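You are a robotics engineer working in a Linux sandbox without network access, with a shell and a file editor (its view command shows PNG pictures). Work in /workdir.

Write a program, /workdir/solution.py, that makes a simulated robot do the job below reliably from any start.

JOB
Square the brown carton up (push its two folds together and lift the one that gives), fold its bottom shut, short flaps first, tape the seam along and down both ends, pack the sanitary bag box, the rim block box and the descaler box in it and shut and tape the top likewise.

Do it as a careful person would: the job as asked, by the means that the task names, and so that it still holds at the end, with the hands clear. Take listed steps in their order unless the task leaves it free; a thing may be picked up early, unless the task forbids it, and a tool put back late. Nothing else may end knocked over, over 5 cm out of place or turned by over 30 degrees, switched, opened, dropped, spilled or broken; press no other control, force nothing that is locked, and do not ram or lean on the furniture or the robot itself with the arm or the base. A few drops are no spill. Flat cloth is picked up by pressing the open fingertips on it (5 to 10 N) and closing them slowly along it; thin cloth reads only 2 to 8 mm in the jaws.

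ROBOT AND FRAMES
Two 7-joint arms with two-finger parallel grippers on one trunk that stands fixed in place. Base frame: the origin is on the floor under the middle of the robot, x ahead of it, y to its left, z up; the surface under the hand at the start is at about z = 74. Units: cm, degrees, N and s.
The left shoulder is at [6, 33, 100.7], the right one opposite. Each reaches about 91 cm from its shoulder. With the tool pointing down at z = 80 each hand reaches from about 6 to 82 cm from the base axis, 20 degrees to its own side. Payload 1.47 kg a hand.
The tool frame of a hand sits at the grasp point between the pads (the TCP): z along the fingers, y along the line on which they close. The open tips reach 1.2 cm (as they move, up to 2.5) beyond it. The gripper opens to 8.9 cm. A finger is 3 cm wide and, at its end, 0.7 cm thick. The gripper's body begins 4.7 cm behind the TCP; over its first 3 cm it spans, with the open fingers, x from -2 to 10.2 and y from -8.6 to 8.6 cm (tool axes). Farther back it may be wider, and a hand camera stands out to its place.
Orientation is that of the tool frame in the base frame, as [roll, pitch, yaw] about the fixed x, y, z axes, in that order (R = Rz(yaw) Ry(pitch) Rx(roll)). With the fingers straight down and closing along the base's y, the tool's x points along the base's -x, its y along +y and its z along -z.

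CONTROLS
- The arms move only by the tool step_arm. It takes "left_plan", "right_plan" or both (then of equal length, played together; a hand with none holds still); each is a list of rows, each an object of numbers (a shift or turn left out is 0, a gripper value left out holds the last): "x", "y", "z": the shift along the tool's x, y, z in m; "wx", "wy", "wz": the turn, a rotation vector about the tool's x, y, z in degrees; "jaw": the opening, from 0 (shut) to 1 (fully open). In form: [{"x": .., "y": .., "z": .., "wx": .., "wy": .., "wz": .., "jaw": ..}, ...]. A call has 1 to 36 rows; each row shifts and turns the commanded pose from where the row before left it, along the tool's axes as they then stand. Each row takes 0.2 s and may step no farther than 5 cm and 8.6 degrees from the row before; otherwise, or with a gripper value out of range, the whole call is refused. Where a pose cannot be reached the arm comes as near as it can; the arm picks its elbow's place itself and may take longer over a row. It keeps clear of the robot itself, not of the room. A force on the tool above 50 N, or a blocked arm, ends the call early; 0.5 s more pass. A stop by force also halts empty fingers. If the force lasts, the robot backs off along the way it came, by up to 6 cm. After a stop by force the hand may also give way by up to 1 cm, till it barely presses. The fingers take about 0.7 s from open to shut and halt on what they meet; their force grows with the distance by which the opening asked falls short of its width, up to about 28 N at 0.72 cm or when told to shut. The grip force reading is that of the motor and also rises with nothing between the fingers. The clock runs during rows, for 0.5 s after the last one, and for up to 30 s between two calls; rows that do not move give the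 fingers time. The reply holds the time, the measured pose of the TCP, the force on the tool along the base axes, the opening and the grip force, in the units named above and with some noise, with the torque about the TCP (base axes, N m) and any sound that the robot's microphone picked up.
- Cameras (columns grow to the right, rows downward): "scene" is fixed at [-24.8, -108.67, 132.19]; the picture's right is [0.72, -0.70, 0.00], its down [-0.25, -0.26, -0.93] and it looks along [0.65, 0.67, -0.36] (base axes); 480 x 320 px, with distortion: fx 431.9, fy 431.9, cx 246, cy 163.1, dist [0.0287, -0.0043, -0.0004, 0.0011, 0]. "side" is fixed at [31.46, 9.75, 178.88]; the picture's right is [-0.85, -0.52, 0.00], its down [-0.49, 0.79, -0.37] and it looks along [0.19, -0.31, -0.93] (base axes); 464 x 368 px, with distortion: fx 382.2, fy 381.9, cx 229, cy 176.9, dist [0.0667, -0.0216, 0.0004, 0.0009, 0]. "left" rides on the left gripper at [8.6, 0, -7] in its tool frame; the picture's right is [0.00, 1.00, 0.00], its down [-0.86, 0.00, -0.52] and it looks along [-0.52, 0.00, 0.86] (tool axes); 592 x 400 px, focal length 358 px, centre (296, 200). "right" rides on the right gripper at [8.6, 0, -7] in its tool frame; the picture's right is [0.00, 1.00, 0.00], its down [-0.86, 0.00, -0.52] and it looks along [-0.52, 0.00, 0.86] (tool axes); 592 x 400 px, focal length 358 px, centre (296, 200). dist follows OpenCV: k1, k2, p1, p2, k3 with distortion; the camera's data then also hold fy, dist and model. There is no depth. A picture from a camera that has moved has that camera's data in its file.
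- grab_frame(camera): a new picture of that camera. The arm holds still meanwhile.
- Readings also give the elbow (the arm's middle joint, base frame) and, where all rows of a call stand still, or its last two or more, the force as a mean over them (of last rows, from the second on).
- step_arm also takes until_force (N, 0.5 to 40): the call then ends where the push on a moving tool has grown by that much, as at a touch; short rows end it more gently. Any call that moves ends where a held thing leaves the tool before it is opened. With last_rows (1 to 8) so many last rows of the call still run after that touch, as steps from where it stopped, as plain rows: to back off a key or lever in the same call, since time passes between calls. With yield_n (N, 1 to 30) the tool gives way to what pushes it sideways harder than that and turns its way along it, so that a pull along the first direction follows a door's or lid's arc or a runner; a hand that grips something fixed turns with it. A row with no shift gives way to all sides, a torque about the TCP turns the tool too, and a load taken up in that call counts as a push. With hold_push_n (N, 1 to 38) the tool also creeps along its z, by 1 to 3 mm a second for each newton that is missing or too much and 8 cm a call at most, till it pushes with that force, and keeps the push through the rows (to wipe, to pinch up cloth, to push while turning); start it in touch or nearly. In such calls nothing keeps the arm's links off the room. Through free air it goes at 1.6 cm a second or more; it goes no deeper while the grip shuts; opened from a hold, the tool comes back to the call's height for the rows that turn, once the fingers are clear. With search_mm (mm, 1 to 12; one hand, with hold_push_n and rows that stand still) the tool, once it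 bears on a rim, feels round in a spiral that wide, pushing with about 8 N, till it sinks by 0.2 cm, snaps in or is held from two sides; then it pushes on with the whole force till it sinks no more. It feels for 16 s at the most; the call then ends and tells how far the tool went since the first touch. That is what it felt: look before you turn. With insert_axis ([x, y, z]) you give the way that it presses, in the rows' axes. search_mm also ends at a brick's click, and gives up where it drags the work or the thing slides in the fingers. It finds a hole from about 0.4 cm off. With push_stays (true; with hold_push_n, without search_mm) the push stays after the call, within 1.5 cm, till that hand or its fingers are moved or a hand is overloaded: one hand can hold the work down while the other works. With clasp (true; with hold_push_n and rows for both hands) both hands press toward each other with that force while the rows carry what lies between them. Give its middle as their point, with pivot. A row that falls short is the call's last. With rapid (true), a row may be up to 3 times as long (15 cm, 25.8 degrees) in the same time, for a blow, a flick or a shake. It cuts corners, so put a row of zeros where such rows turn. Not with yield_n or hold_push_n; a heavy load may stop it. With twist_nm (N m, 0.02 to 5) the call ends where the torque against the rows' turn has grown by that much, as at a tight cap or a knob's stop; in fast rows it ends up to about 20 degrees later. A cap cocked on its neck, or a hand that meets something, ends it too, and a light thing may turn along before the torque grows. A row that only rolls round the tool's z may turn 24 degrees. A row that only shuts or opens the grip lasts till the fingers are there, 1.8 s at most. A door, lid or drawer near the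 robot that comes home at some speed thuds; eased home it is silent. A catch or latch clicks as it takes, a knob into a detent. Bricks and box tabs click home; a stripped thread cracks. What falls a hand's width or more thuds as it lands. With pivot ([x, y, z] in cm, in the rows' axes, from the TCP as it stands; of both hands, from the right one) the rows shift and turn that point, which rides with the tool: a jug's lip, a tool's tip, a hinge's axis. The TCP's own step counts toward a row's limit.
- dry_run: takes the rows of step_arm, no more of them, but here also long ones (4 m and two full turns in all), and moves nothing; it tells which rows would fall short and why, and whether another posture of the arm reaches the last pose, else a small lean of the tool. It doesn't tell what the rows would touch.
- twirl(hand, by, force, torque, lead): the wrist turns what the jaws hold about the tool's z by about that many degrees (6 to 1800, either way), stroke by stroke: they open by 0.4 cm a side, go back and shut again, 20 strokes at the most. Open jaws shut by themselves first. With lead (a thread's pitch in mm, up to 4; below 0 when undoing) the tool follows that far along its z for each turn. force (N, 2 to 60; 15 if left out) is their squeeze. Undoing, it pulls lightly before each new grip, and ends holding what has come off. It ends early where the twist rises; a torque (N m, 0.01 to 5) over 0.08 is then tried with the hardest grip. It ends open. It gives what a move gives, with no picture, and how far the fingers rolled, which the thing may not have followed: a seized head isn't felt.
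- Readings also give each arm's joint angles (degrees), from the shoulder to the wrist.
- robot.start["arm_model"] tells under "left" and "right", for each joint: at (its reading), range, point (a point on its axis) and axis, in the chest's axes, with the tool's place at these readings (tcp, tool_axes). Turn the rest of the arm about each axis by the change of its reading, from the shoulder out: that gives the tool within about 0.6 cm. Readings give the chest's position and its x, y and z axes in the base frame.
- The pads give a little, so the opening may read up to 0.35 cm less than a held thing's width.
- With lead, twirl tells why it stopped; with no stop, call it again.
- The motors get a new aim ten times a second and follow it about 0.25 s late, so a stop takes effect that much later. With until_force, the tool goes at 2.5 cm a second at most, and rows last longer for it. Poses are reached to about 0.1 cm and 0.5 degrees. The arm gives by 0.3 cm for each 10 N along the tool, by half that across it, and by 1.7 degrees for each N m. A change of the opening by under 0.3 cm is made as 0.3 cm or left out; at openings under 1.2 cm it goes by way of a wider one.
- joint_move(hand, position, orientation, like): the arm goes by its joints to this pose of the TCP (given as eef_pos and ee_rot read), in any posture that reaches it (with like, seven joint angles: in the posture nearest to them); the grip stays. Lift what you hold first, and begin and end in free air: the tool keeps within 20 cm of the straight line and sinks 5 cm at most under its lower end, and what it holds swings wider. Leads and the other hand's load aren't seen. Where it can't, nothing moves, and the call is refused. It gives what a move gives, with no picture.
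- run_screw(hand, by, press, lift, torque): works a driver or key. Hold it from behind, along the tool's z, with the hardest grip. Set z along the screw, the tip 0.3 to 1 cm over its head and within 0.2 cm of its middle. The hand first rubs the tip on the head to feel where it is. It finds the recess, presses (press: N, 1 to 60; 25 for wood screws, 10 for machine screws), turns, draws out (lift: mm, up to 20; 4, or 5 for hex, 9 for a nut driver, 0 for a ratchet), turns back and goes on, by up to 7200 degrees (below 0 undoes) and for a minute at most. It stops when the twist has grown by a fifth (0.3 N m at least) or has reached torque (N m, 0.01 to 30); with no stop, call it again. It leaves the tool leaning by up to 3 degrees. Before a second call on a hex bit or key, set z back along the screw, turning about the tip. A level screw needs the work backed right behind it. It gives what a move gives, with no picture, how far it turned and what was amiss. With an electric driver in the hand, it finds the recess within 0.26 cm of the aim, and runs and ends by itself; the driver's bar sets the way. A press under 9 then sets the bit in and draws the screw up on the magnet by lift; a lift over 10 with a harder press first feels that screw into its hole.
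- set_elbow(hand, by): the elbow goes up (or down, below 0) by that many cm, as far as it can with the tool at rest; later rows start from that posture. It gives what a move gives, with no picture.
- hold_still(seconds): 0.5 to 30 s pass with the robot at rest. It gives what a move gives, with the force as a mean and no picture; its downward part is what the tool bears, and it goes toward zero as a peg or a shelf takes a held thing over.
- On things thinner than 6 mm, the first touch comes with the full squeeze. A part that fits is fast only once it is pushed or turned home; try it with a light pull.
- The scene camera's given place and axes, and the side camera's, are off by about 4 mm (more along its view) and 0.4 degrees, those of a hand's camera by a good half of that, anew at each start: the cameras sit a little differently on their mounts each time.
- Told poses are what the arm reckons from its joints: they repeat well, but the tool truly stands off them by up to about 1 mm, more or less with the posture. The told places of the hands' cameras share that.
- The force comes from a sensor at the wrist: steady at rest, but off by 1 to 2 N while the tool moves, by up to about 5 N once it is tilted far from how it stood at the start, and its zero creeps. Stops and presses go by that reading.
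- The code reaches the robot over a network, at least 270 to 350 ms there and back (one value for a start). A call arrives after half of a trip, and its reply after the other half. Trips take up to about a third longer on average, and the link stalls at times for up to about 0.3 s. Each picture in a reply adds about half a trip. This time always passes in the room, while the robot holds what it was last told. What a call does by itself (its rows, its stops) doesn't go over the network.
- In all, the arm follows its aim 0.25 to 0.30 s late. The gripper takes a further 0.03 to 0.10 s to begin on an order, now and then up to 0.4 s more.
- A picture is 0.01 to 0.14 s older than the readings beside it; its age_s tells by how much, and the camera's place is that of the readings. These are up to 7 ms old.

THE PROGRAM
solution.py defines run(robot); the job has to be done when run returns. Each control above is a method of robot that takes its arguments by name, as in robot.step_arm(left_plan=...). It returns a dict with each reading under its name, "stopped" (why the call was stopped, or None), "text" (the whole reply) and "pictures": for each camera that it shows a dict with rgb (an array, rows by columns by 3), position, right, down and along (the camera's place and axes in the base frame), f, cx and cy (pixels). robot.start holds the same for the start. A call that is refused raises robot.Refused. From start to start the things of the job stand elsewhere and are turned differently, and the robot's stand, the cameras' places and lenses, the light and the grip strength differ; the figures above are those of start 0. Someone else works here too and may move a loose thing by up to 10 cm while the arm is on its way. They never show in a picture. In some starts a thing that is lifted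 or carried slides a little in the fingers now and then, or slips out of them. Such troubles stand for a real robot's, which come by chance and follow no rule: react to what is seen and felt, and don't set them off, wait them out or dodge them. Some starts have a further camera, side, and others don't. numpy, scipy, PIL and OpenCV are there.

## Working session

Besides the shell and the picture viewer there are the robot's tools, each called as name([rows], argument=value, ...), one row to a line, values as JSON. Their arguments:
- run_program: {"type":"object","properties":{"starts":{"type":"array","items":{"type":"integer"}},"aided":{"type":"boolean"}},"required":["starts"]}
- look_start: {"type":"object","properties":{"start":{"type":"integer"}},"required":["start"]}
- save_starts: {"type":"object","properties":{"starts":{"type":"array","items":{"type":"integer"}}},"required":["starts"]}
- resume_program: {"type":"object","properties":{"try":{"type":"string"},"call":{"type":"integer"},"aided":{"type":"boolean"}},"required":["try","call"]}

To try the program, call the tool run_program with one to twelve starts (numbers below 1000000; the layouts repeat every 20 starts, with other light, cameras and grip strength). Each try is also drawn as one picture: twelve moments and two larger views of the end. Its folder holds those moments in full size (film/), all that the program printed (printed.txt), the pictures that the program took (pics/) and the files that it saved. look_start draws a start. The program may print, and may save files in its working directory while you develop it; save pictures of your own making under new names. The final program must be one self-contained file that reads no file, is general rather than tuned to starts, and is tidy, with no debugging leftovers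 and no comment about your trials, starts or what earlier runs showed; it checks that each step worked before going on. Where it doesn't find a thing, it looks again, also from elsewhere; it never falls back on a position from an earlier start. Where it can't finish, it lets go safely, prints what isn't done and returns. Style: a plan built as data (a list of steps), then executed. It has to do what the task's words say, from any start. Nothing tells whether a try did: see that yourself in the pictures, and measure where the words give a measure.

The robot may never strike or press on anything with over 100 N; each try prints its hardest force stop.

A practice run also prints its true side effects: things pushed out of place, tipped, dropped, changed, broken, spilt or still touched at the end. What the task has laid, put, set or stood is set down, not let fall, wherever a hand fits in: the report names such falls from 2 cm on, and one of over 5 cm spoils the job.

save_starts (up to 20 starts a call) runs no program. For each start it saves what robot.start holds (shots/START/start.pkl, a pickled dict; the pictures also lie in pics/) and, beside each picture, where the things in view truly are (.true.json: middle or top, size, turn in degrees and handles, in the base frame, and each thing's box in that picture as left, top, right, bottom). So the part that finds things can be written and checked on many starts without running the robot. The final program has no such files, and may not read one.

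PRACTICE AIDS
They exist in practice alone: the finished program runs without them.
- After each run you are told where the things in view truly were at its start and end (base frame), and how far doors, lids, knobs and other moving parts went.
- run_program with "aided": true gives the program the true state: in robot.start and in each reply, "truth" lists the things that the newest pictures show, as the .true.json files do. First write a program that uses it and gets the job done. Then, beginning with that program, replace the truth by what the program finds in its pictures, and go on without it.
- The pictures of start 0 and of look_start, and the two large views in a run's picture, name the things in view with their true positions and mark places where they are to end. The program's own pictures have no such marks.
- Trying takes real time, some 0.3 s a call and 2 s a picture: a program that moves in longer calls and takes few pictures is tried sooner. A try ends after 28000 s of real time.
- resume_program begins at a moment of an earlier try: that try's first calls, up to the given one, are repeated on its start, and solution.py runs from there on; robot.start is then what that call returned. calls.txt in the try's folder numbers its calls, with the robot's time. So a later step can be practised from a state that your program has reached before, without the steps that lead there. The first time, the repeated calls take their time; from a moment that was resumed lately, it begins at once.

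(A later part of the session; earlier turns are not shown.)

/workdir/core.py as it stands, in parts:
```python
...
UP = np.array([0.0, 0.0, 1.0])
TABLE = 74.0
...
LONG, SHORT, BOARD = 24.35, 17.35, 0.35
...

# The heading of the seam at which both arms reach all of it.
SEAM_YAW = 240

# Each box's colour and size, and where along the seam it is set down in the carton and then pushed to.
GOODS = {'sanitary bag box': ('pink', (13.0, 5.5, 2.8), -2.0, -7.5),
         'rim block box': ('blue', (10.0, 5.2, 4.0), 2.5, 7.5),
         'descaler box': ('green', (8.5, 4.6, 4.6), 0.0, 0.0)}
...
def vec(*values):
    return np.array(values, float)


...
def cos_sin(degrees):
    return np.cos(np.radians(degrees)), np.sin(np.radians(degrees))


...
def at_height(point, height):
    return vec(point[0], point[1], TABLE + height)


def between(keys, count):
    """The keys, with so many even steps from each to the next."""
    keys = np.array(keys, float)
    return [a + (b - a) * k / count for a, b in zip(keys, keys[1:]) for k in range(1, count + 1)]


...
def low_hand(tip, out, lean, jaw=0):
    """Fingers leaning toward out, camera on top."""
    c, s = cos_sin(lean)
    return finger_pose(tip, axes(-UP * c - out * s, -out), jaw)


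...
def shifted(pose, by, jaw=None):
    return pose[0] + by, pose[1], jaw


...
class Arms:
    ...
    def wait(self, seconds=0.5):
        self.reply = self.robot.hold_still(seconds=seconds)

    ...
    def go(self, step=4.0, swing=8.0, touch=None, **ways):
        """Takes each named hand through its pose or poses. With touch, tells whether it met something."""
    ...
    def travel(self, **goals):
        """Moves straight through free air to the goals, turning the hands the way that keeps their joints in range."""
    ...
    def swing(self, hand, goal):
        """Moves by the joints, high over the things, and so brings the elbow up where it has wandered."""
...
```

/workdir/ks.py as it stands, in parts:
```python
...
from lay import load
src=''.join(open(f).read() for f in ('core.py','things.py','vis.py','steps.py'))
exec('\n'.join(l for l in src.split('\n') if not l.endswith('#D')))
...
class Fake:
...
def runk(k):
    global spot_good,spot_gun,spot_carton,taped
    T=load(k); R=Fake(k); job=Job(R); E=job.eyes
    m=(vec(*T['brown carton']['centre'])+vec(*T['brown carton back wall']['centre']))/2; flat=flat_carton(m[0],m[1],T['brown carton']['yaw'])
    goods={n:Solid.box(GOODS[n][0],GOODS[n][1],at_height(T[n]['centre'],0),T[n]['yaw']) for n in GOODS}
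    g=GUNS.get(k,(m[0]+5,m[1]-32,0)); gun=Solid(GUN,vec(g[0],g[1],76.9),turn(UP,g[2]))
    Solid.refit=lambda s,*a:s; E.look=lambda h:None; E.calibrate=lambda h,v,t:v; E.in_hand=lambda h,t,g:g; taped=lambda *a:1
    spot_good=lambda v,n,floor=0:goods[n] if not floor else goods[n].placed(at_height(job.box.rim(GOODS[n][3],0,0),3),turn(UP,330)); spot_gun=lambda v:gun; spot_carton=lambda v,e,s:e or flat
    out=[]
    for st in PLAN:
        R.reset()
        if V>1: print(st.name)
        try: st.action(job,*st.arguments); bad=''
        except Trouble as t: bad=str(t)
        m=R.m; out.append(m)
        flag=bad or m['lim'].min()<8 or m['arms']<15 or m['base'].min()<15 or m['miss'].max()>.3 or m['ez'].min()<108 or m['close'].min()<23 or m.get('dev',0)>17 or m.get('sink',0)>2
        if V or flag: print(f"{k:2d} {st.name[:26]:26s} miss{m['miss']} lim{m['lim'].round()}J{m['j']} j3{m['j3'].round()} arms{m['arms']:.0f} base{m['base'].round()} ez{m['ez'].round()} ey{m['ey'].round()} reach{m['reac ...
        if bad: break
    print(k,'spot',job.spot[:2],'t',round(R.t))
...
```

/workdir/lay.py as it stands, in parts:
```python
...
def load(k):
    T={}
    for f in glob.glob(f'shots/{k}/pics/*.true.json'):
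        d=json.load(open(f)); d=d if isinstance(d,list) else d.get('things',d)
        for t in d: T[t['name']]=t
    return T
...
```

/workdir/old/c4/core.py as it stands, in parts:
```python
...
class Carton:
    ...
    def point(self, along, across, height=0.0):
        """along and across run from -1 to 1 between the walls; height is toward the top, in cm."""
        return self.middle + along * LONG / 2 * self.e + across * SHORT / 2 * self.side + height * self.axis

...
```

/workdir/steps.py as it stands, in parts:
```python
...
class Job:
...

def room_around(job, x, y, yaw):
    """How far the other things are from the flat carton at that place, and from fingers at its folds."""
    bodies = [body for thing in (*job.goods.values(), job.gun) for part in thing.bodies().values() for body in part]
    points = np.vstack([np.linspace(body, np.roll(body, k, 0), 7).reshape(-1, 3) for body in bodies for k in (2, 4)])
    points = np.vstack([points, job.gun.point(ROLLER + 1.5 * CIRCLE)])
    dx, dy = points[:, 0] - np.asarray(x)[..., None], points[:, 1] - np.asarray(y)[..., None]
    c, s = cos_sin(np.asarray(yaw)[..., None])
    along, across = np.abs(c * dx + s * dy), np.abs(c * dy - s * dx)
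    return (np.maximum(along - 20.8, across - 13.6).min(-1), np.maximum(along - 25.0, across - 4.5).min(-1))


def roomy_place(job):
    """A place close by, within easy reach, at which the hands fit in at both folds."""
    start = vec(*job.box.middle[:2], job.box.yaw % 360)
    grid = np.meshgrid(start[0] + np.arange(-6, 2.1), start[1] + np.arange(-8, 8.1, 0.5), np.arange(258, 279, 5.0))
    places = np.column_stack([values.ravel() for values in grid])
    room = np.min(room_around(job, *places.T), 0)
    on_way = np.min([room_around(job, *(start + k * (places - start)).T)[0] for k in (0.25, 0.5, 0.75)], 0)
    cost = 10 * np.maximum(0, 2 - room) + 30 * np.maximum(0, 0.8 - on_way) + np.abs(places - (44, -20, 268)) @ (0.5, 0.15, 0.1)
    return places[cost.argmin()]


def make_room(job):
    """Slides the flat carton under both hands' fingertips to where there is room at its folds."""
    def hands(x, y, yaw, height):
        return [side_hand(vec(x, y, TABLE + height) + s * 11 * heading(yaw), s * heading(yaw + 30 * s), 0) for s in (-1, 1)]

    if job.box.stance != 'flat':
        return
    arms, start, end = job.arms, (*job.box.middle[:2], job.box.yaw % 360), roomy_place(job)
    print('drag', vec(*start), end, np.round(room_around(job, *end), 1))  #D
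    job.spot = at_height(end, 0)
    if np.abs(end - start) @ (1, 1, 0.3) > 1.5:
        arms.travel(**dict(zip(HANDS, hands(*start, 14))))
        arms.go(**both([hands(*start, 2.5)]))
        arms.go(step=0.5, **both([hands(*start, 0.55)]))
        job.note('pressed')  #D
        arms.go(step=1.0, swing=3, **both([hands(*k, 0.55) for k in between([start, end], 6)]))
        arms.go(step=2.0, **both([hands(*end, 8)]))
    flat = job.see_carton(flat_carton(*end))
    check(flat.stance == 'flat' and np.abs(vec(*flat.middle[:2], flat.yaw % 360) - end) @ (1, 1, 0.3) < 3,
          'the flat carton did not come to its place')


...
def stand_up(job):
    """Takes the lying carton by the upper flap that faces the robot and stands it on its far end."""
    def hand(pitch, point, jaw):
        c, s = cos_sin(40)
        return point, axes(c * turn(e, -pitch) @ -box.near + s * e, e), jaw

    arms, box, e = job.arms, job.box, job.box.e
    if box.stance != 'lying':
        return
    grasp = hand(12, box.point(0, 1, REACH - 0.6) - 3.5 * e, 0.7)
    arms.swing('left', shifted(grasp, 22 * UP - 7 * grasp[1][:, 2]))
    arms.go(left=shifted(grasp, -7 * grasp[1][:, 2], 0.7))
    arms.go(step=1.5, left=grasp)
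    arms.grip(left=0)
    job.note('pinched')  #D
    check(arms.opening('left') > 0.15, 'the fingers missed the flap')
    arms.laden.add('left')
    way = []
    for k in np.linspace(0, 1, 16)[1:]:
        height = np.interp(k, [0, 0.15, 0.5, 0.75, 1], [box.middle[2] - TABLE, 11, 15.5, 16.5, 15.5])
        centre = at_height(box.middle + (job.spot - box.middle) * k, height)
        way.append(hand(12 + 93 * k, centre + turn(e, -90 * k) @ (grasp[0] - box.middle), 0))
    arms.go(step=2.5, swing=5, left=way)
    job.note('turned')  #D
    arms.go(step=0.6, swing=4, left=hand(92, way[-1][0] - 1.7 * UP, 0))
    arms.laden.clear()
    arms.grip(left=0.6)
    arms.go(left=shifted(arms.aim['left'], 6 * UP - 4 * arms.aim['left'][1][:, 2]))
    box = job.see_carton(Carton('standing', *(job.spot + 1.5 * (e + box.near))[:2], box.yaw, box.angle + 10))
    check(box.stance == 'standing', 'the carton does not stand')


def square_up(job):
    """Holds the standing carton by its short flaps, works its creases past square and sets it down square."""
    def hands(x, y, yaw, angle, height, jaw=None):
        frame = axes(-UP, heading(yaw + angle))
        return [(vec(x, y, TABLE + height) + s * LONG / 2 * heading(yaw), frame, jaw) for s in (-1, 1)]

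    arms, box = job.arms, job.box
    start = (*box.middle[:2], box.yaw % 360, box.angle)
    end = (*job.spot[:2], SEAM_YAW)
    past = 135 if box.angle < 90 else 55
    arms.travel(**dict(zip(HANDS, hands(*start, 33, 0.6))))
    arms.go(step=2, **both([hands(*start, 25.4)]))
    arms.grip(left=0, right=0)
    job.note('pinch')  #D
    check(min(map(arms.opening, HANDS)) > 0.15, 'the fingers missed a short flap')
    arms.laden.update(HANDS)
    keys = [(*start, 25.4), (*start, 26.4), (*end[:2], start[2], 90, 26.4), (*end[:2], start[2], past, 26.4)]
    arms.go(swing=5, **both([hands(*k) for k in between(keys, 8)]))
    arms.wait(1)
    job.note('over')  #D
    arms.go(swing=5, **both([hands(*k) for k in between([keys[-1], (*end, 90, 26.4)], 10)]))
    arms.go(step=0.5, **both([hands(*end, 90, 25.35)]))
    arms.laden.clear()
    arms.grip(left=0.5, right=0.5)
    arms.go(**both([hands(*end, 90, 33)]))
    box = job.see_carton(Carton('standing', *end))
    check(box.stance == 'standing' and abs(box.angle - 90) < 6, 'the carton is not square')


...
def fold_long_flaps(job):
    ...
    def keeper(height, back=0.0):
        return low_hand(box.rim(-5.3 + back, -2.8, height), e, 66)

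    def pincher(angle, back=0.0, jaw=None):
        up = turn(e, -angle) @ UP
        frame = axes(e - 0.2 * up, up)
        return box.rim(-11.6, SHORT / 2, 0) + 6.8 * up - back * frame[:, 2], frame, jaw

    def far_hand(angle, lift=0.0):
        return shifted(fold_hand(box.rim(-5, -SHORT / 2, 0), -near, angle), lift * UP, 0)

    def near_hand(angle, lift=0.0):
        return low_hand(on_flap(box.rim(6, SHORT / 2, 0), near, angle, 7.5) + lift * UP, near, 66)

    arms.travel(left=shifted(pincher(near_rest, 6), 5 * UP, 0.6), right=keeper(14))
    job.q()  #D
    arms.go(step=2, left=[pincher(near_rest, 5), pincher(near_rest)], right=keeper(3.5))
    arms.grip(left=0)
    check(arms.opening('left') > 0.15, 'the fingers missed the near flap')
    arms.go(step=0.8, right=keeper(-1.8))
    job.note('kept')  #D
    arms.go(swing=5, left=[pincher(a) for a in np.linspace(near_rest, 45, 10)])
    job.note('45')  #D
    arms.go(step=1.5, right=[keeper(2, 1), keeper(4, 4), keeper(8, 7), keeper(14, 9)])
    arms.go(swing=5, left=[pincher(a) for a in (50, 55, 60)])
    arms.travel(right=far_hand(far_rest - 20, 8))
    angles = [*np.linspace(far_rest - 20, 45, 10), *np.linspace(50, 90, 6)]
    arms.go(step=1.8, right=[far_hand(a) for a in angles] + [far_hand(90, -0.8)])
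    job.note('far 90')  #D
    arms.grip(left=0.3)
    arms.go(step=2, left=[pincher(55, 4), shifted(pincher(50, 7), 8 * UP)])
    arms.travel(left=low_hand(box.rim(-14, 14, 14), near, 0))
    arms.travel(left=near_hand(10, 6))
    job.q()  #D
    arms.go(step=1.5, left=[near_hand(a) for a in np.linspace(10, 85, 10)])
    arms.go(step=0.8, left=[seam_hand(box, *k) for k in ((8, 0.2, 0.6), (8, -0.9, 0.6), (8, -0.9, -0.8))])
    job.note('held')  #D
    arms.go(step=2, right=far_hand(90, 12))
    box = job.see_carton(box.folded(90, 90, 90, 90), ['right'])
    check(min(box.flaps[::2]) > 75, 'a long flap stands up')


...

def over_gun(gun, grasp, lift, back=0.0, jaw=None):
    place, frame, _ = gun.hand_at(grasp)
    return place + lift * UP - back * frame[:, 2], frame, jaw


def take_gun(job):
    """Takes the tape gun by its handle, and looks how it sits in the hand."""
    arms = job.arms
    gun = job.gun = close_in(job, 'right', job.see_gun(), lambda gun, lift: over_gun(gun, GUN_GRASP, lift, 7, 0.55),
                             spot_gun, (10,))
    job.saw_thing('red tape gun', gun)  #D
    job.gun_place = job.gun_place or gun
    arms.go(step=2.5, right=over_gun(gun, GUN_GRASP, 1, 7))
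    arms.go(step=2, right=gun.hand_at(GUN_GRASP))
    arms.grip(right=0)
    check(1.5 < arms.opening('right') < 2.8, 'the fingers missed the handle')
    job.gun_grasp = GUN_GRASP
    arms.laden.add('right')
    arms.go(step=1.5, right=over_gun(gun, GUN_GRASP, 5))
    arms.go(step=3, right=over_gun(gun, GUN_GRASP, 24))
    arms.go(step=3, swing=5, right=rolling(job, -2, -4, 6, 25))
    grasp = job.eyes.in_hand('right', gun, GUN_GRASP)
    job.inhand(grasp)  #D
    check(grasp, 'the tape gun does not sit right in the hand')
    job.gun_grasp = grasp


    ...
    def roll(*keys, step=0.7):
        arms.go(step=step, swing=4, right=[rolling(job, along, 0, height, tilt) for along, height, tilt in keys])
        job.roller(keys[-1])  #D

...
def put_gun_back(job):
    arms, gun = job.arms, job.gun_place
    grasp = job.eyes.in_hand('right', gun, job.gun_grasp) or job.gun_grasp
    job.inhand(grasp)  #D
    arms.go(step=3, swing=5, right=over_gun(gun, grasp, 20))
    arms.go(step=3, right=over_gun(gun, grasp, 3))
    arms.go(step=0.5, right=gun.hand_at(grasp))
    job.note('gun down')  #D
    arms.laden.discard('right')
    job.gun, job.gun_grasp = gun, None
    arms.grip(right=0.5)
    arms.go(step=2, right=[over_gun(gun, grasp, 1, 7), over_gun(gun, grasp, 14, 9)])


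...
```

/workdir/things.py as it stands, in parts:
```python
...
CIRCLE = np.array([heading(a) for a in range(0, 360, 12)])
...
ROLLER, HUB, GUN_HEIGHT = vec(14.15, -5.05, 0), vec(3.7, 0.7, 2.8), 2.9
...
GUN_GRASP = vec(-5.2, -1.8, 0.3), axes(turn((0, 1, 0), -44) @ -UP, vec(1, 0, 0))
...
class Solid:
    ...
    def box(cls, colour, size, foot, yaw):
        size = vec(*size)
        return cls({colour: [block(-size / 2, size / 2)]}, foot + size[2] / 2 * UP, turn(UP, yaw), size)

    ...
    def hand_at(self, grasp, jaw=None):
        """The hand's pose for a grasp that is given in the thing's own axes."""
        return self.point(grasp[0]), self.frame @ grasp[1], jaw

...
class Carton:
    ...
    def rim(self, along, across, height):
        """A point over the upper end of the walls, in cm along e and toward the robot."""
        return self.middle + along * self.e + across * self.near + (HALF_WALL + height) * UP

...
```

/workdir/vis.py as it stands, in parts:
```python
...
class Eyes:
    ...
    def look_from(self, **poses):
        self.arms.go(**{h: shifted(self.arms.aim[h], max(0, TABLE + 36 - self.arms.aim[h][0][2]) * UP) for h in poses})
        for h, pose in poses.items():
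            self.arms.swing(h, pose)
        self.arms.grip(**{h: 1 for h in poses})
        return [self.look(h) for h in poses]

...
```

```bash
cd /workdir && python3 - <<'E'
s=open('steps.py').read()
s=s.replace('''    arms.travel(left=low_hand(box.rim(-14, 14, 14), near, 0))
    arms.travel(left=near_hand(10, 6))
''','''    arms.swing('left', low_hand(box.rim(-14, 16, 20), near, 0))
    arms.swing('left', near_hand(10, 12))
    arms.go(left=near_hand(10, 4))
''')
s=s.replace('''    arms.travel(left=shifted(pincher(near_rest, 6), 5 * UP, 0.6), right=keeper(14))
''','''    arms.swing('left', shifted(pincher(near_rest, 8), 14 * UP))
    arms.travel(left=shifted(pincher(near_rest, 6), 5 * UP, 0.6), right=keeper(14))
''')
open('steps.py','w').write(s)
s=open('ks.py').read()
s=s.replace("    T=load(k); R=Fake(k)","    T=load(k)\n    if not all(n in T for n in ('brown carton','brown carton back wall',*GOODS)): print(k,'skip',list(T)); return\n    R=Fake(k)").replace("m['arms']<15","m['arms']<13.5")
open('ks.py','w').write(s)
E
(python3 ks.py 0 0 1 2 3 4 5 6 7 8 9 > /tmp/ka.txt &  python3 ks.py 0 10 11 12 13 14 15 16 17 18 19 > /tmp/kb.txt; wait); cat /tmp/ka.txt /tmp/kb.txt | sed 's/j3\[[^]]*\] //; s/ey\[[^]]*\] //; s/  */ /g; s/\.\]/]/g; s/\. / /g' | cut -c1-190
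```

```text
 0 fold the long bottom flaps miss[0 0] lim[42 27]J[7, 4] arms12 base[25 27] ez[118 125] reach[57 61] close[38 27] dev7,5 
 0 turn the carton over miss[0 0] lim[33 14]J[7, 7] arms34 base[37 23] ez[117 123] reach[58 43] close[37 23] dev2,0 
 0 fold the long top flaps sh miss[0 0] lim[ 3 20]J[7, 7] arms13 base[24 26] ez[114 124] reach[57 58] close[38 26] dev7,3 
0 spot [ 43.6 -19.9] t 659
 1 fold the long bottom flaps miss[0 0] lim[43 29]J[7, 4] arms11 base[24 28] ez[118 125] reach[58 61] close[39 28] dev7,6 
 1 fold the long top flaps sh miss[0 0] lim[ 4 20]J[7, 7] arms12 base[23 27] ez[113 124] reach[58 58] close[38 27] dev7,3 
1 spot [ 44 -22.1] t 660
 2 stand the carton up miss[6.3 0 ] lim[ 2 53]J[6, 4] arms29 base[24 39] ez[111 127] reach[65 40] close[24 40] dev4,0 the left hand fell short by 6.2 cm and 3 degrees
2 spot [ 42.5 -15.5] t 101
 3 stand the carton up miss[9.5 0 ] lim[ 0 57]J[5, 4] arms30 base[27 40] ez[110 128] reach[65 42] close[27 42] dev4,0 the left hand fell short by 8.8 cm and 9 degrees
3 spot [ 43.8 -20.4] t 101
 4 stand the carton up miss[8.3 0 ] lim[ 5 59]J[6, 4] arms27 base[26 40] ez[108 128] reach[65 42] close[28 42] dev4,0 the left hand fell short by 8.1 cm and 4 degrees
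4 spot [ 41.7 -20.2] t 101
 5 fold the long bottom flaps miss[0 0] lim[42 27]J[7, 4] arms12 base[25 27] ez[118 125] reach[58 61] close[38 27] dev7,5 
 5 take the tape gun for the miss[0 0] lim[47 13]J[7, 4] arms19 base[25 20] ez[125 113] reach[48 58] close[48 20] dev2,1 
 5 put the tape gun back afte miss[0 0] lim[53 14]J[4, 4] arms26 base[27 21] ez[130 126] reach[40 50] close[40 21] dev0,0 
 5 pack the rim block box miss[0 0] lim[15 60]J[4, 4] arms27 base[21 40] ez[119 129] reach[59 43] close[21 43] dev3,0 
 5 fold the long top flaps sh miss[0 0] lim[ 3 20]J[7, 7] arms13 base[24 26] ez[114 124] reach[57 58] close[38 26] dev7,3 
 5 take the tape gun for the miss[0 0] lim[34 13]J[7, 4] arms20 base[25 20] ez[122 113] reach[49 54] close[49 20] dev2,1 
 5 put the tape gun back afte miss[0 0] lim[38 14]J[7, 4] arms26 base[26 21] ez[129 126] reach[39 46] close[39 21] dev0,0 
5 spot [ 43.8 -19.9] t 657
 6 square the carton miss[1.4 0 ] lim[26 40]J[4, 4] arms24 base[39 32] ez[115 126] reach[65 47] close[39 34] dev5,0 
 6 fold the long bottom flaps miss[0 0] lim[45 30]J[7, 4] arms10 base[22 29] ez[117 126] reach[59 60] close[41 29] dev7,6 
 6 pack the rim block box miss[0 0] lim[14 67]J[4, 4] arms27 base[21 43] ez[115 130] reach[63 46] close[21 46] dev5,0 
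 6 pack the descaler box miss[1 0] lim[37 67]J[4, 4] arms25 base[33 43] ez[117 130] reach[65 46] close[34 46] dev6,0 
 6 fold the long top flaps sh miss[0 0] lim[ 5 21]J[7, 7] arms12 base[20 28] ez[113 125] reach[58 57] close[40 28] dev7,3 
6 spot [ 43.5 -25.5] t 655
 7 fold the long bottom flaps miss[0 0] lim[43 28]J[7, 4] arms11 base[24 28] ez[118 125] reach[58 61] close[39 28] dev7,6 
 7 take the tape gun for the miss[0 0] lim[49 17]J[7, 4] arms22 base[24 22] ez[124 128] reach[50 59] close[50 22] dev2,1 
 7 put the tape gun back afte miss[0 0] lim[56 14]J[7, 4] arms24 base[26 21] ez[130 126] reach[42 51] close[42 21] dev0,0 
 7 fold the long top flaps sh miss[0 0] lim[ 4 20]J[7, 7] arms12 base[23 27] ez[114 124] reach[58 58] close[38 27] dev7,3 
 7 take the tape gun for the miss[0 0] lim[37 17]J[7, 4] arms24 base[24 22] ez[121 128] reach[51 54] close[51 22] dev2,1 
 7 put the tape gun back afte miss[0 0] lim[40 15]J[7, 4] arms25 base[25 21] ez[128 126] reach[41 47] close[41 21] dev0,0 
7 spot [ 43.9 -22.1] t 654
 8 fold the long bottom flaps miss[0 0] lim[42 28]J[7, 4] arms12 base[26 28] ez[118 124] reach[58 62] close[38 28] dev7,5 
 8 fold the long top flaps sh miss[0 0] lim[ 3 20]J[7, 7] arms13 base[26 26] ez[114 124] reach[57 59] close[37 26] dev7,2 
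8 spot [ 44.5 -18.5] t 659
 9 square the carton miss[2.8 0 ] lim[35 40]J[4, 4] arms24 base[40 32] ez[117 126] reach[65 48] close[41 34] dev4,0 
 9 fold the short bottom flap miss[1.7 0 ] lim[33 33]J[4, 4] arms17 base[41 30] ez[116 124] reach[65 47] close[41 30] dev5,0 
 9 fold the long bottom flaps miss[0 0] lim[46 31]J[7, 4] arms9 base[20 29] ez[116 126] reach[59 60] close[42 29] dev8,6 
 9 pack the descaler box miss[2.4 0 ] lim[28 71]J[4, 4] arms27 base[35 44] ez[114 130] reach[65 47] close[65 47] dev0,0 the left hand fell short by 2.1 cm and 2 degrees
9 spot [ 43.3 -27.8] t 454
10 square the carton miss[1.4 0 ] lim[26 42]J[4, 4] arms24 base[39 33] ez[115 126] reach[65 47] close[39 35] dev5,0 
10 fold the short bottom flap miss[0.3 0 ] lim[22 34]J[4, 4] arms17 base[39 31] ez[114 123] reach[65 45] close[39 31] dev7,0 
10 fold the long bottom flaps miss[0 0] lim[45 31]J[7, 4] arms10 base[23 29] ez[116 125] reach[59 61] close[40 29] dev7,6 
10 pack the descaler box miss[0.8 0 ] lim[15 66]J[4, 4] arms25 base[34 43] ez[112 130] reach[65 45] close[42 45] dev8,0 
10 fold the short top flaps i miss[0.3 0 ] lim[21 28]J[4, 4] arms17 base[39 28] ez[114 124] reach[65 45] close[39 28] dev7,0 
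10 fold the long top flaps sh miss[0 0] lim[ 6 21]J[7, 7] arms12 base[22 28] ez[112 124] reach[59 58] close[40 28] dev7,3 
10 spot [ 44.5 -24.5] t 659
11 fold the long bottom flaps miss[0 0] lim[43 28]J[7, 4] arms11 base[24 28] ez[118 125] reach[58 61] close[39 28] dev7,5 
11 take the tape gun for the miss[0 0] lim[48 15]J[7, 4] arms24 base[25 21] ez[125 127] reach[49 58] close[49 21] dev1,0 
11 put the tape gun back afte miss[0 0] lim[55 14]J[4, 4] arms25 base[27 20] ez[130 125] reach[40 50] close[40 20] dev0,0 
11 pack the rim block box miss[0 0] lim[ 9 61]J[4, 4] arms27 base[18 41] ez[118 129] reach[60 43] close[18 43] dev3,0 
11 fold the long top flaps sh miss[0 0] lim[ 4 20]J[7, 7] arms13 base[24 26] ez[114 124] reach[57 58] close[38 26] dev7,3 
11 take the tape gun for the miss[0 0] lim[35 15]J[7, 4] arms26 base[25 21] ez[122 127] reach[49 54] close[49 21] dev1,0 
11 put the tape gun back afte miss[0 0] lim[39 14]J[7, 4] arms26 base[26 21] ez[129 125] reach[40 46] close[40 21] dev0,0 
11 spot [ 43.8 -20.8] t 658
12 push the folds together an miss[0 0] lim[43 31]J[4, 4] arms32 base[35 29] ez[125 126] reach[50 45] close[35 29] dev17,17 
12 stand the carton up miss[0 0] lim[ 4 50]J[1, 4] arms29 base[24 38] ez[122 126] reach[55 41] close[24 38] dev7,0 
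12 fold the long bottom flaps miss[0 0] lim[40 25]J[7, 4] arms14 base[29 27] ez[120 124] reach[56 62] close[36 26] dev7,4 
12 take the tape gun for the miss[0 0] lim[40 5]J[7, 4] arms22 base[29 16] ez[128 118] reach[43 57] close[43 16] dev2,1 
12 tape the bottom seam miss[0 2] lim[39 0]J[7, 4] arms9 base[29 48] ez[128 106] reach[43 65] close[43 57] dev0,0 the right hand fell short by 1.6 cm and 3 degrees
12 spot [ 43.5 -13 ] t 258
13 make room at the folds miss[1.9 0 ] lim[22 36]J[4, 4] arms24 base[40 32] ez[114 128] reach[65 47] close[50 32] dev0,0 the left hand fell short by 1.8 cm and 1 degrees
13 spot [ 43.5 -32 ] t 38
14 fold the long bottom flaps miss[0 0] lim[39 19]J[7, 4] arms13 base[23 23] ez[122 124] reach[53 58] close[38 23] dev7,4 
14 take the tape gun for the miss[0 0] lim[44 4]J[7, 4] arms23 base[24 16] ez[127 113] reach[45 55] close[45 16] dev1,0 
14 put the tape gun back afte miss[0 0] lim[45 5]J[4, 4] arms25 base[27 16] ez[130 121] reach[36 46] close[36 16] dev0,0 
14 turn the carton over miss[0 0] lim[29 10]J[7, 4] arms34 base[34 19] ez[120 120] reach[54 43] close[34 19] dev1,0 
14 pack the rim block box miss[0 0] lim[12 61]J[4, 4] arms27 base[20 40] ez[122 128] reach[55 43] close[20 43] dev3,0 
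14 fold the long top flaps sh miss[0.1 0 ] lim[ 0 15]J[7, 4] arms14 base[23 21] ez[118 126] reach[53 54] close[38 21] dev7,2 
14 take the tape gun for the miss[0 0] lim[31 4]J[7, 4] arms25 base[24 16] ez[124 113] reach[45 50] close[45 16] dev1,0 
14 put the tape gun back afte miss[0 0] lim[38 6]J[7, 4] arms26 base[27 16] ez[130 121] reach[35 42] close[35 16] dev0,0 
14 check the top seam miss[0 0] lim[45 17]J[4, 4] arms25 base[27 22] ez[127 121] reach[38 43] close[36 22] dev4,0 
14 spot [ 39.6 -17.2] t 656
15 square the carton miss[2.1 0 ] lim[31 42]J[4, 4] arms24 base[41 33] ez[113 127] reach[65 49] close[45 35] dev0,0 the left hand fell short by 2.2 cm and 2 degrees
15 spot [ 44.5 -28.5] t 138
16 square the carton miss[0.9 0 ] lim[39 42]J[4, 4] arms24 base[39 33] ez[118 126] reach[64 46] close[39 35] dev5,0 
16 fold the long bottom flaps miss[0 0] lim[44 31]J[7, 4] arms10 base[24 29] ez[117 125] reach[59 61] close[40 29] dev7,6 
16 fold the long top flaps sh miss[0 0] lim[ 5 21]J[7, 7] arms12 base[22 28] ez[112 124] reach[59 58] close[39 28] dev7,3 
16 spot [ 44.7 -23.5] t 662
17 stand the carton up miss[8.7 0 ] lim[ 6 60]J[6, 4] arms26 base[26 40] ez[110 128] reach[65 43] close[29 43] dev4,0 the left hand fell short by 8.4 cm and 5 degrees
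17 spot [ 41.8 -21.2] t 101
18 fold the long bottom flaps miss[0 0] lim[44 28]J[7, 4] arms11 base[23 28] ez[118 126] reach[58 60] close[40 28] dev7,6 
18 fold the long top flaps sh miss[0 0] lim[ 4 20]J[7, 7] arms12 base[21 27] ez[114 125] reach[57 57] close[39 27] dev7,3 
18 spot [ 43.1 -23.4] t 657
19 skip ['sanitary bag box', 'brown carton inside', 'rim block box', 'descaler box', 'brown carton back wall', 'brown carton back top flap', 'brown carton right wall', 'brown carton back bot
```

```bash
cd /workdir && python3 - <<'E'
s=open('vis.py').read()
s=s.replace('''        self.arms.go(**{h: shifted(self.arms.aim[h], max(0, TABLE + 36 - self.arms.aim[h][0][2]) * UP) for h in poses})
''','')
open('vis.py','w').write(s)
s=open('steps.py').read()
i=s.index("def room_around"); j=s.index("def make_room")
s=s[:i]+'''def room_around(job, places, length, width):
    """How far the goods and the tape gun are from a rectangle of that size at each of the places (x, y, yaw)."""
    bodies = [body for thing in (*job.goods.values(), job.gun) for part in thing.bodies().values() for body in part]
    points = np.vstack([np.linspace(body, np.roll(body, k, 0), 7).reshape(-1, 3) for body in bodies for k in (2, 4)])
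    points = np.vstack([points, job.gun.point(ROLLER + 1.5 * CIRCLE)])
    dx, dy, (c, s) = points[:, 0] - places[:, :1], points[:, 1] - places[:, 1:2], cos_sin(places[:, 2:])
    return np.maximum(np.abs(c * dx + s * dy) - length / 2, np.abs(c * dy - s * dx) - width / 2).min(1)


def place_grid(*values):
    return np.column_stack([axis.ravel() for axis in np.meshgrid(*values)])


def flat_place(job):
    """A place close by, within easy reach, at which the hands fit in at both folds."""
    start = vec(*job.box.middle[:2], job.box.yaw % 360)
    places = place_grid(start[0] + np.arange(-6, 4.1), start[1] + np.arange(-8, 8.1, 0.5), np.arange(258, 279, 5.0))
    room = np.minimum(room_around(job, places, 41.6, 27.2), room_around(job, places, 50, 9))
    on_way = np.min([room_around(job, start + k * (places - start), 41.6, 27.2) for k in (0.25, 0.5, 0.75)], 0)
    cost = 10 * np.maximum(0, 2 - room) + 30 * np.maximum(0, 0.8 - on_way) + np.abs(places - (*WORK_SPOT, 268)) @ (0.5, 0.15, 0.1)
    return places[cost.argmin()]


def work_spot(job):
    """The free place nearest to where both arms reach all round the squared carton."""
    places = place_grid(np.arange(41, 47.1), np.arange(-28, -13.9, 0.5), [SEAM_YAW])
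    room = np.min([room_around(job, places + (0, 0, k), LONG + 1, SHORT + 2) for k in (0, 10, 20, 30)], 0)
    cost = 10 * np.maximum(0, 2 - room) + np.abs(places[:, :2] - WORK_SPOT) @ (2, 1)
    return at_height(places[cost.argmin()], 0)


'''+s[j:]
s=s.replace("roomy_place(job)","flat_place(job)").replace("np.round(room_around(job, *end), 1))","room_around(job, end[None], 41.6, 27.2), room_around(job, end[None], 50, 9))")
s=s.replace("    job.spot = at_height(end, 0)\n","")
s=s.replace("""    arms, box, e = job.arms, job.box, job.box.e
    if box.stance != 'lying':
        return
""","""    arms, box, e = job.arms, job.box, job.box.e
    if box.stance != 'lying':
        return
    foot = box.middle + 4 * e
""").replace("box.middle + (job.spot - box.middle) * k","box.middle + (foot - box.middle) * k").replace("*(job.spot + 1.5 * (e + box.near))[:2]","*(foot + 1.5 * (e + box.near))[:2]")
s=s.replace("""    start = (*box.middle[:2], box.yaw % 360, box.angle)
    end = (*job.spot[:2], SEAM_YAW)
""","""    job.spot = work_spot(job)
    start = (*box.middle[:2], box.yaw % 360, box.angle)
    end = (*job.spot[:2], SEAM_YAW)
""")
s=s.replace("keys = [(*start, 25.4), (*start, 26.4), (*end[:2], start[2], 90, 26.4), (*end[:2], start[2], past, 26.4)]","keys = [(*start, 25.4), (*start, 26.4), (*start[:3], past, 26.4)]")
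s=s.replace("between(keys, 8)]))\n    arms.wait(1)","between(keys, 12)]))\n    arms.wait(1)")
s=s.replace("between([keys[-1], (*end, 90, 26.4)], 10)","between([keys[-1], (*start[:3], 90, 26.4), (*end, 90, 26.4)], 7)")
s=s.replace("over_gun(gun, GUN_GRASP, lift, 7, 0.55),\n                             spot_gun, (10,))","over_gun(gun, GUN_GRASP, lift, 0.55),\n                             spot_gun, (17,))")
s=s.replace("""def over_gun(gun, grasp, lift, back=0.0, jaw=None):
    place, frame, _ = gun.hand_at(grasp)
    return place + lift * UP - back * frame[:, 2], frame, jaw
""","""def over_gun(gun, grasp, lift, jaw=None):
    return shifted(gun.hand_at(grasp), lift * UP, jaw)
""")
s=s.replace("over_gun(gun, GUN_GRASP, 1, 7))","over_gun(gun, GUN_GRASP, 5))").replace("[over_gun(gun, grasp, 1, 7), over_gun(gun, grasp, 14, 9)]","over_gun(gun, grasp, 20)")
s=s.replace("""    arms.swing('left', low_hand(box.rim(-14, 16, 20), near, 0))""","""    arms.swing('left', low_hand(box.rim(-16, 20, 20), near, 0))""")
open('steps.py','w').write(s)
s=open('core.py').read()
s=s.replace("""# The heading of the seam at which both arms reach all of it.
SEAM_YAW = 240
""","""# The carton's place, and the heading of its seam, at which both arms reach all of it.
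WORK_SPOT, SEAM_YAW = (44, -20.5), 240
""")
open('core.py','w').write(s)
E
python3 ks.py 2 3 > /tmp/k2.txt;  awk '/^stand/,/^squ/' /tmp/k2.txt | cut -c1-120; python3 ks.py 2 1 > /tmp/k2.txt;  awk '/^stand/,/^squ/' /tmp/k2.txt | cut -c1-120; cat old/c4/steps.py | grep -n -A22 "def stand_up" | head -40
```

```text
stand the carton up
      swing left [  68  -25    0  144 -141   24   64] dev4 sink0
      a30 m0.0 [  73    8    1  154 -156   64   90] [-44 -33   0 124  45  87 -35] 6 stand_up runk
      a30 m0.0 [  71   18   -1  140 -160   60   91] [-44 -33   0 124  45  87 -35] 5 stand_up runk
      a30 m0.0 [  71   18   -1  140 -160   60   91] [-44 -33   0 124  45  87 -35] 1 stand_up runk
      a29 m11.0 [ 44  70 -47  16 -88 -90 122] [-44 -33   0 124  45  87 -35] 30 stand_up runk
 3 stand the carton up        miss[11.  0.] lim[ 0. 57.]J[5, 4] j3[59.  0.] arms29 base[27. 40.] ez[107. 128.] ey[42. 25
stand the carton up
      swing left [  78  -15    0  137 -118   40   49] dev4 sink0
      a25 m0.0 [  80   16    2  142 -135   65   82] [-46 -31   0 122  45  89 -37] 6 stand_up runk
      a25 m0.0 [  77   25    0  130 -141   60   82] [-46 -31   0 122  45  89 -37] 5 stand_up runk
      a25 m0.0 [  77   25    0  130 -141   60   82] [-46 -31   0 122  45  89 -37] 1 stand_up runk
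      a25 m0.0 [ 20  49  44  61   6  58 -42] [-46 -31   0 122  45  89 -37] 30 stand_up runk
      a25 m0.0 [ 18  42  43  76   2  42 -47] [-46 -31   0 122  45  89 -37] 4 stand_up runk
      a25 m0.0 [ 18  42  43  76   2  42 -47] [-46 -31   0 122  45  89 -37] 1 stand_up runk
      a25 m0.0 [ 16  36  45  69   4  54 -45] [-46 -31   0 122  45  89 -37] 3 stand_up runk
      swing left [ 45 -29   0 128   0  37  54] dev4 sink0
      swing right [-53 -22   0 113  44  95 -42] dev0 sink0
      a25 m0.0 [ 45 -29   0 128   0  37  54] [-53 -22   0 113  44  95 -42] 1 look_from seek
 1 stand the carton up        miss[0. 0.] lim[34. 59.]J[5, 4] j3[46.  0.] arms25 base[25. 40.] ez[117. 129.] ey[41. 28.]
square the carton
61:def stand_up(job, box, middle, yaw):
62-    """Takes the lying carton by the upper flap that faces the robot and stands it on its far end."""
63-    arms, e = job.arms, box.e
64-    inward = np.cross(UP, e)
65-    c, s = cos_sin(40)
66-
67-    def hand(pitch, point, e, jaw):
68-        ahead = turn(e, -pitch) @ np.cross(UP, e)
69-        return point, axes(c * ahead + s * e, e), jaw
70-
71-    edge = box.point(0, 1) - REACH * inward - 3.5 * e
72-    grasp = hand(12, edge + 0.6 * inward, e, 0.7)
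73-    arms.travel(left=shifted(grasp, 14 * UP - 7 * grasp[1][:, 2], 0.7))
74-    arms.go(left=shifted(grasp, -7 * grasp[1][:, 2]))
75-    job.note('before', 'left')
76-    arms.go(step=1.5, left=grasp)
77-    arms.grip(left=0)
78-    job.note('pinched')
79-    away = grasp[0] - box.middle
80-    way = []
81-    for k in np.linspace(0, 1, 16)[1:]:
82-        swing = turn(UP, k * wrap(yaw - bearing(e))) @ turn(e, -90 * k)
83-        centre = at_height(box.middle + (middle - box.middle) * k,Traceback (most recent call last):
  File "/workdir/ks.py", line 89, in <module>
    for k in map(int,sys.argv[2:]): runk(k)
                                    ~~~~^^^
  File "/workdir/ks.py", line 86, in runk
    print(k,'spot',job.spot[:2],'t',round(R.t))
                   ~~~~~~~~^^^^
TypeError: 'NoneType' object is not subscriptable
```

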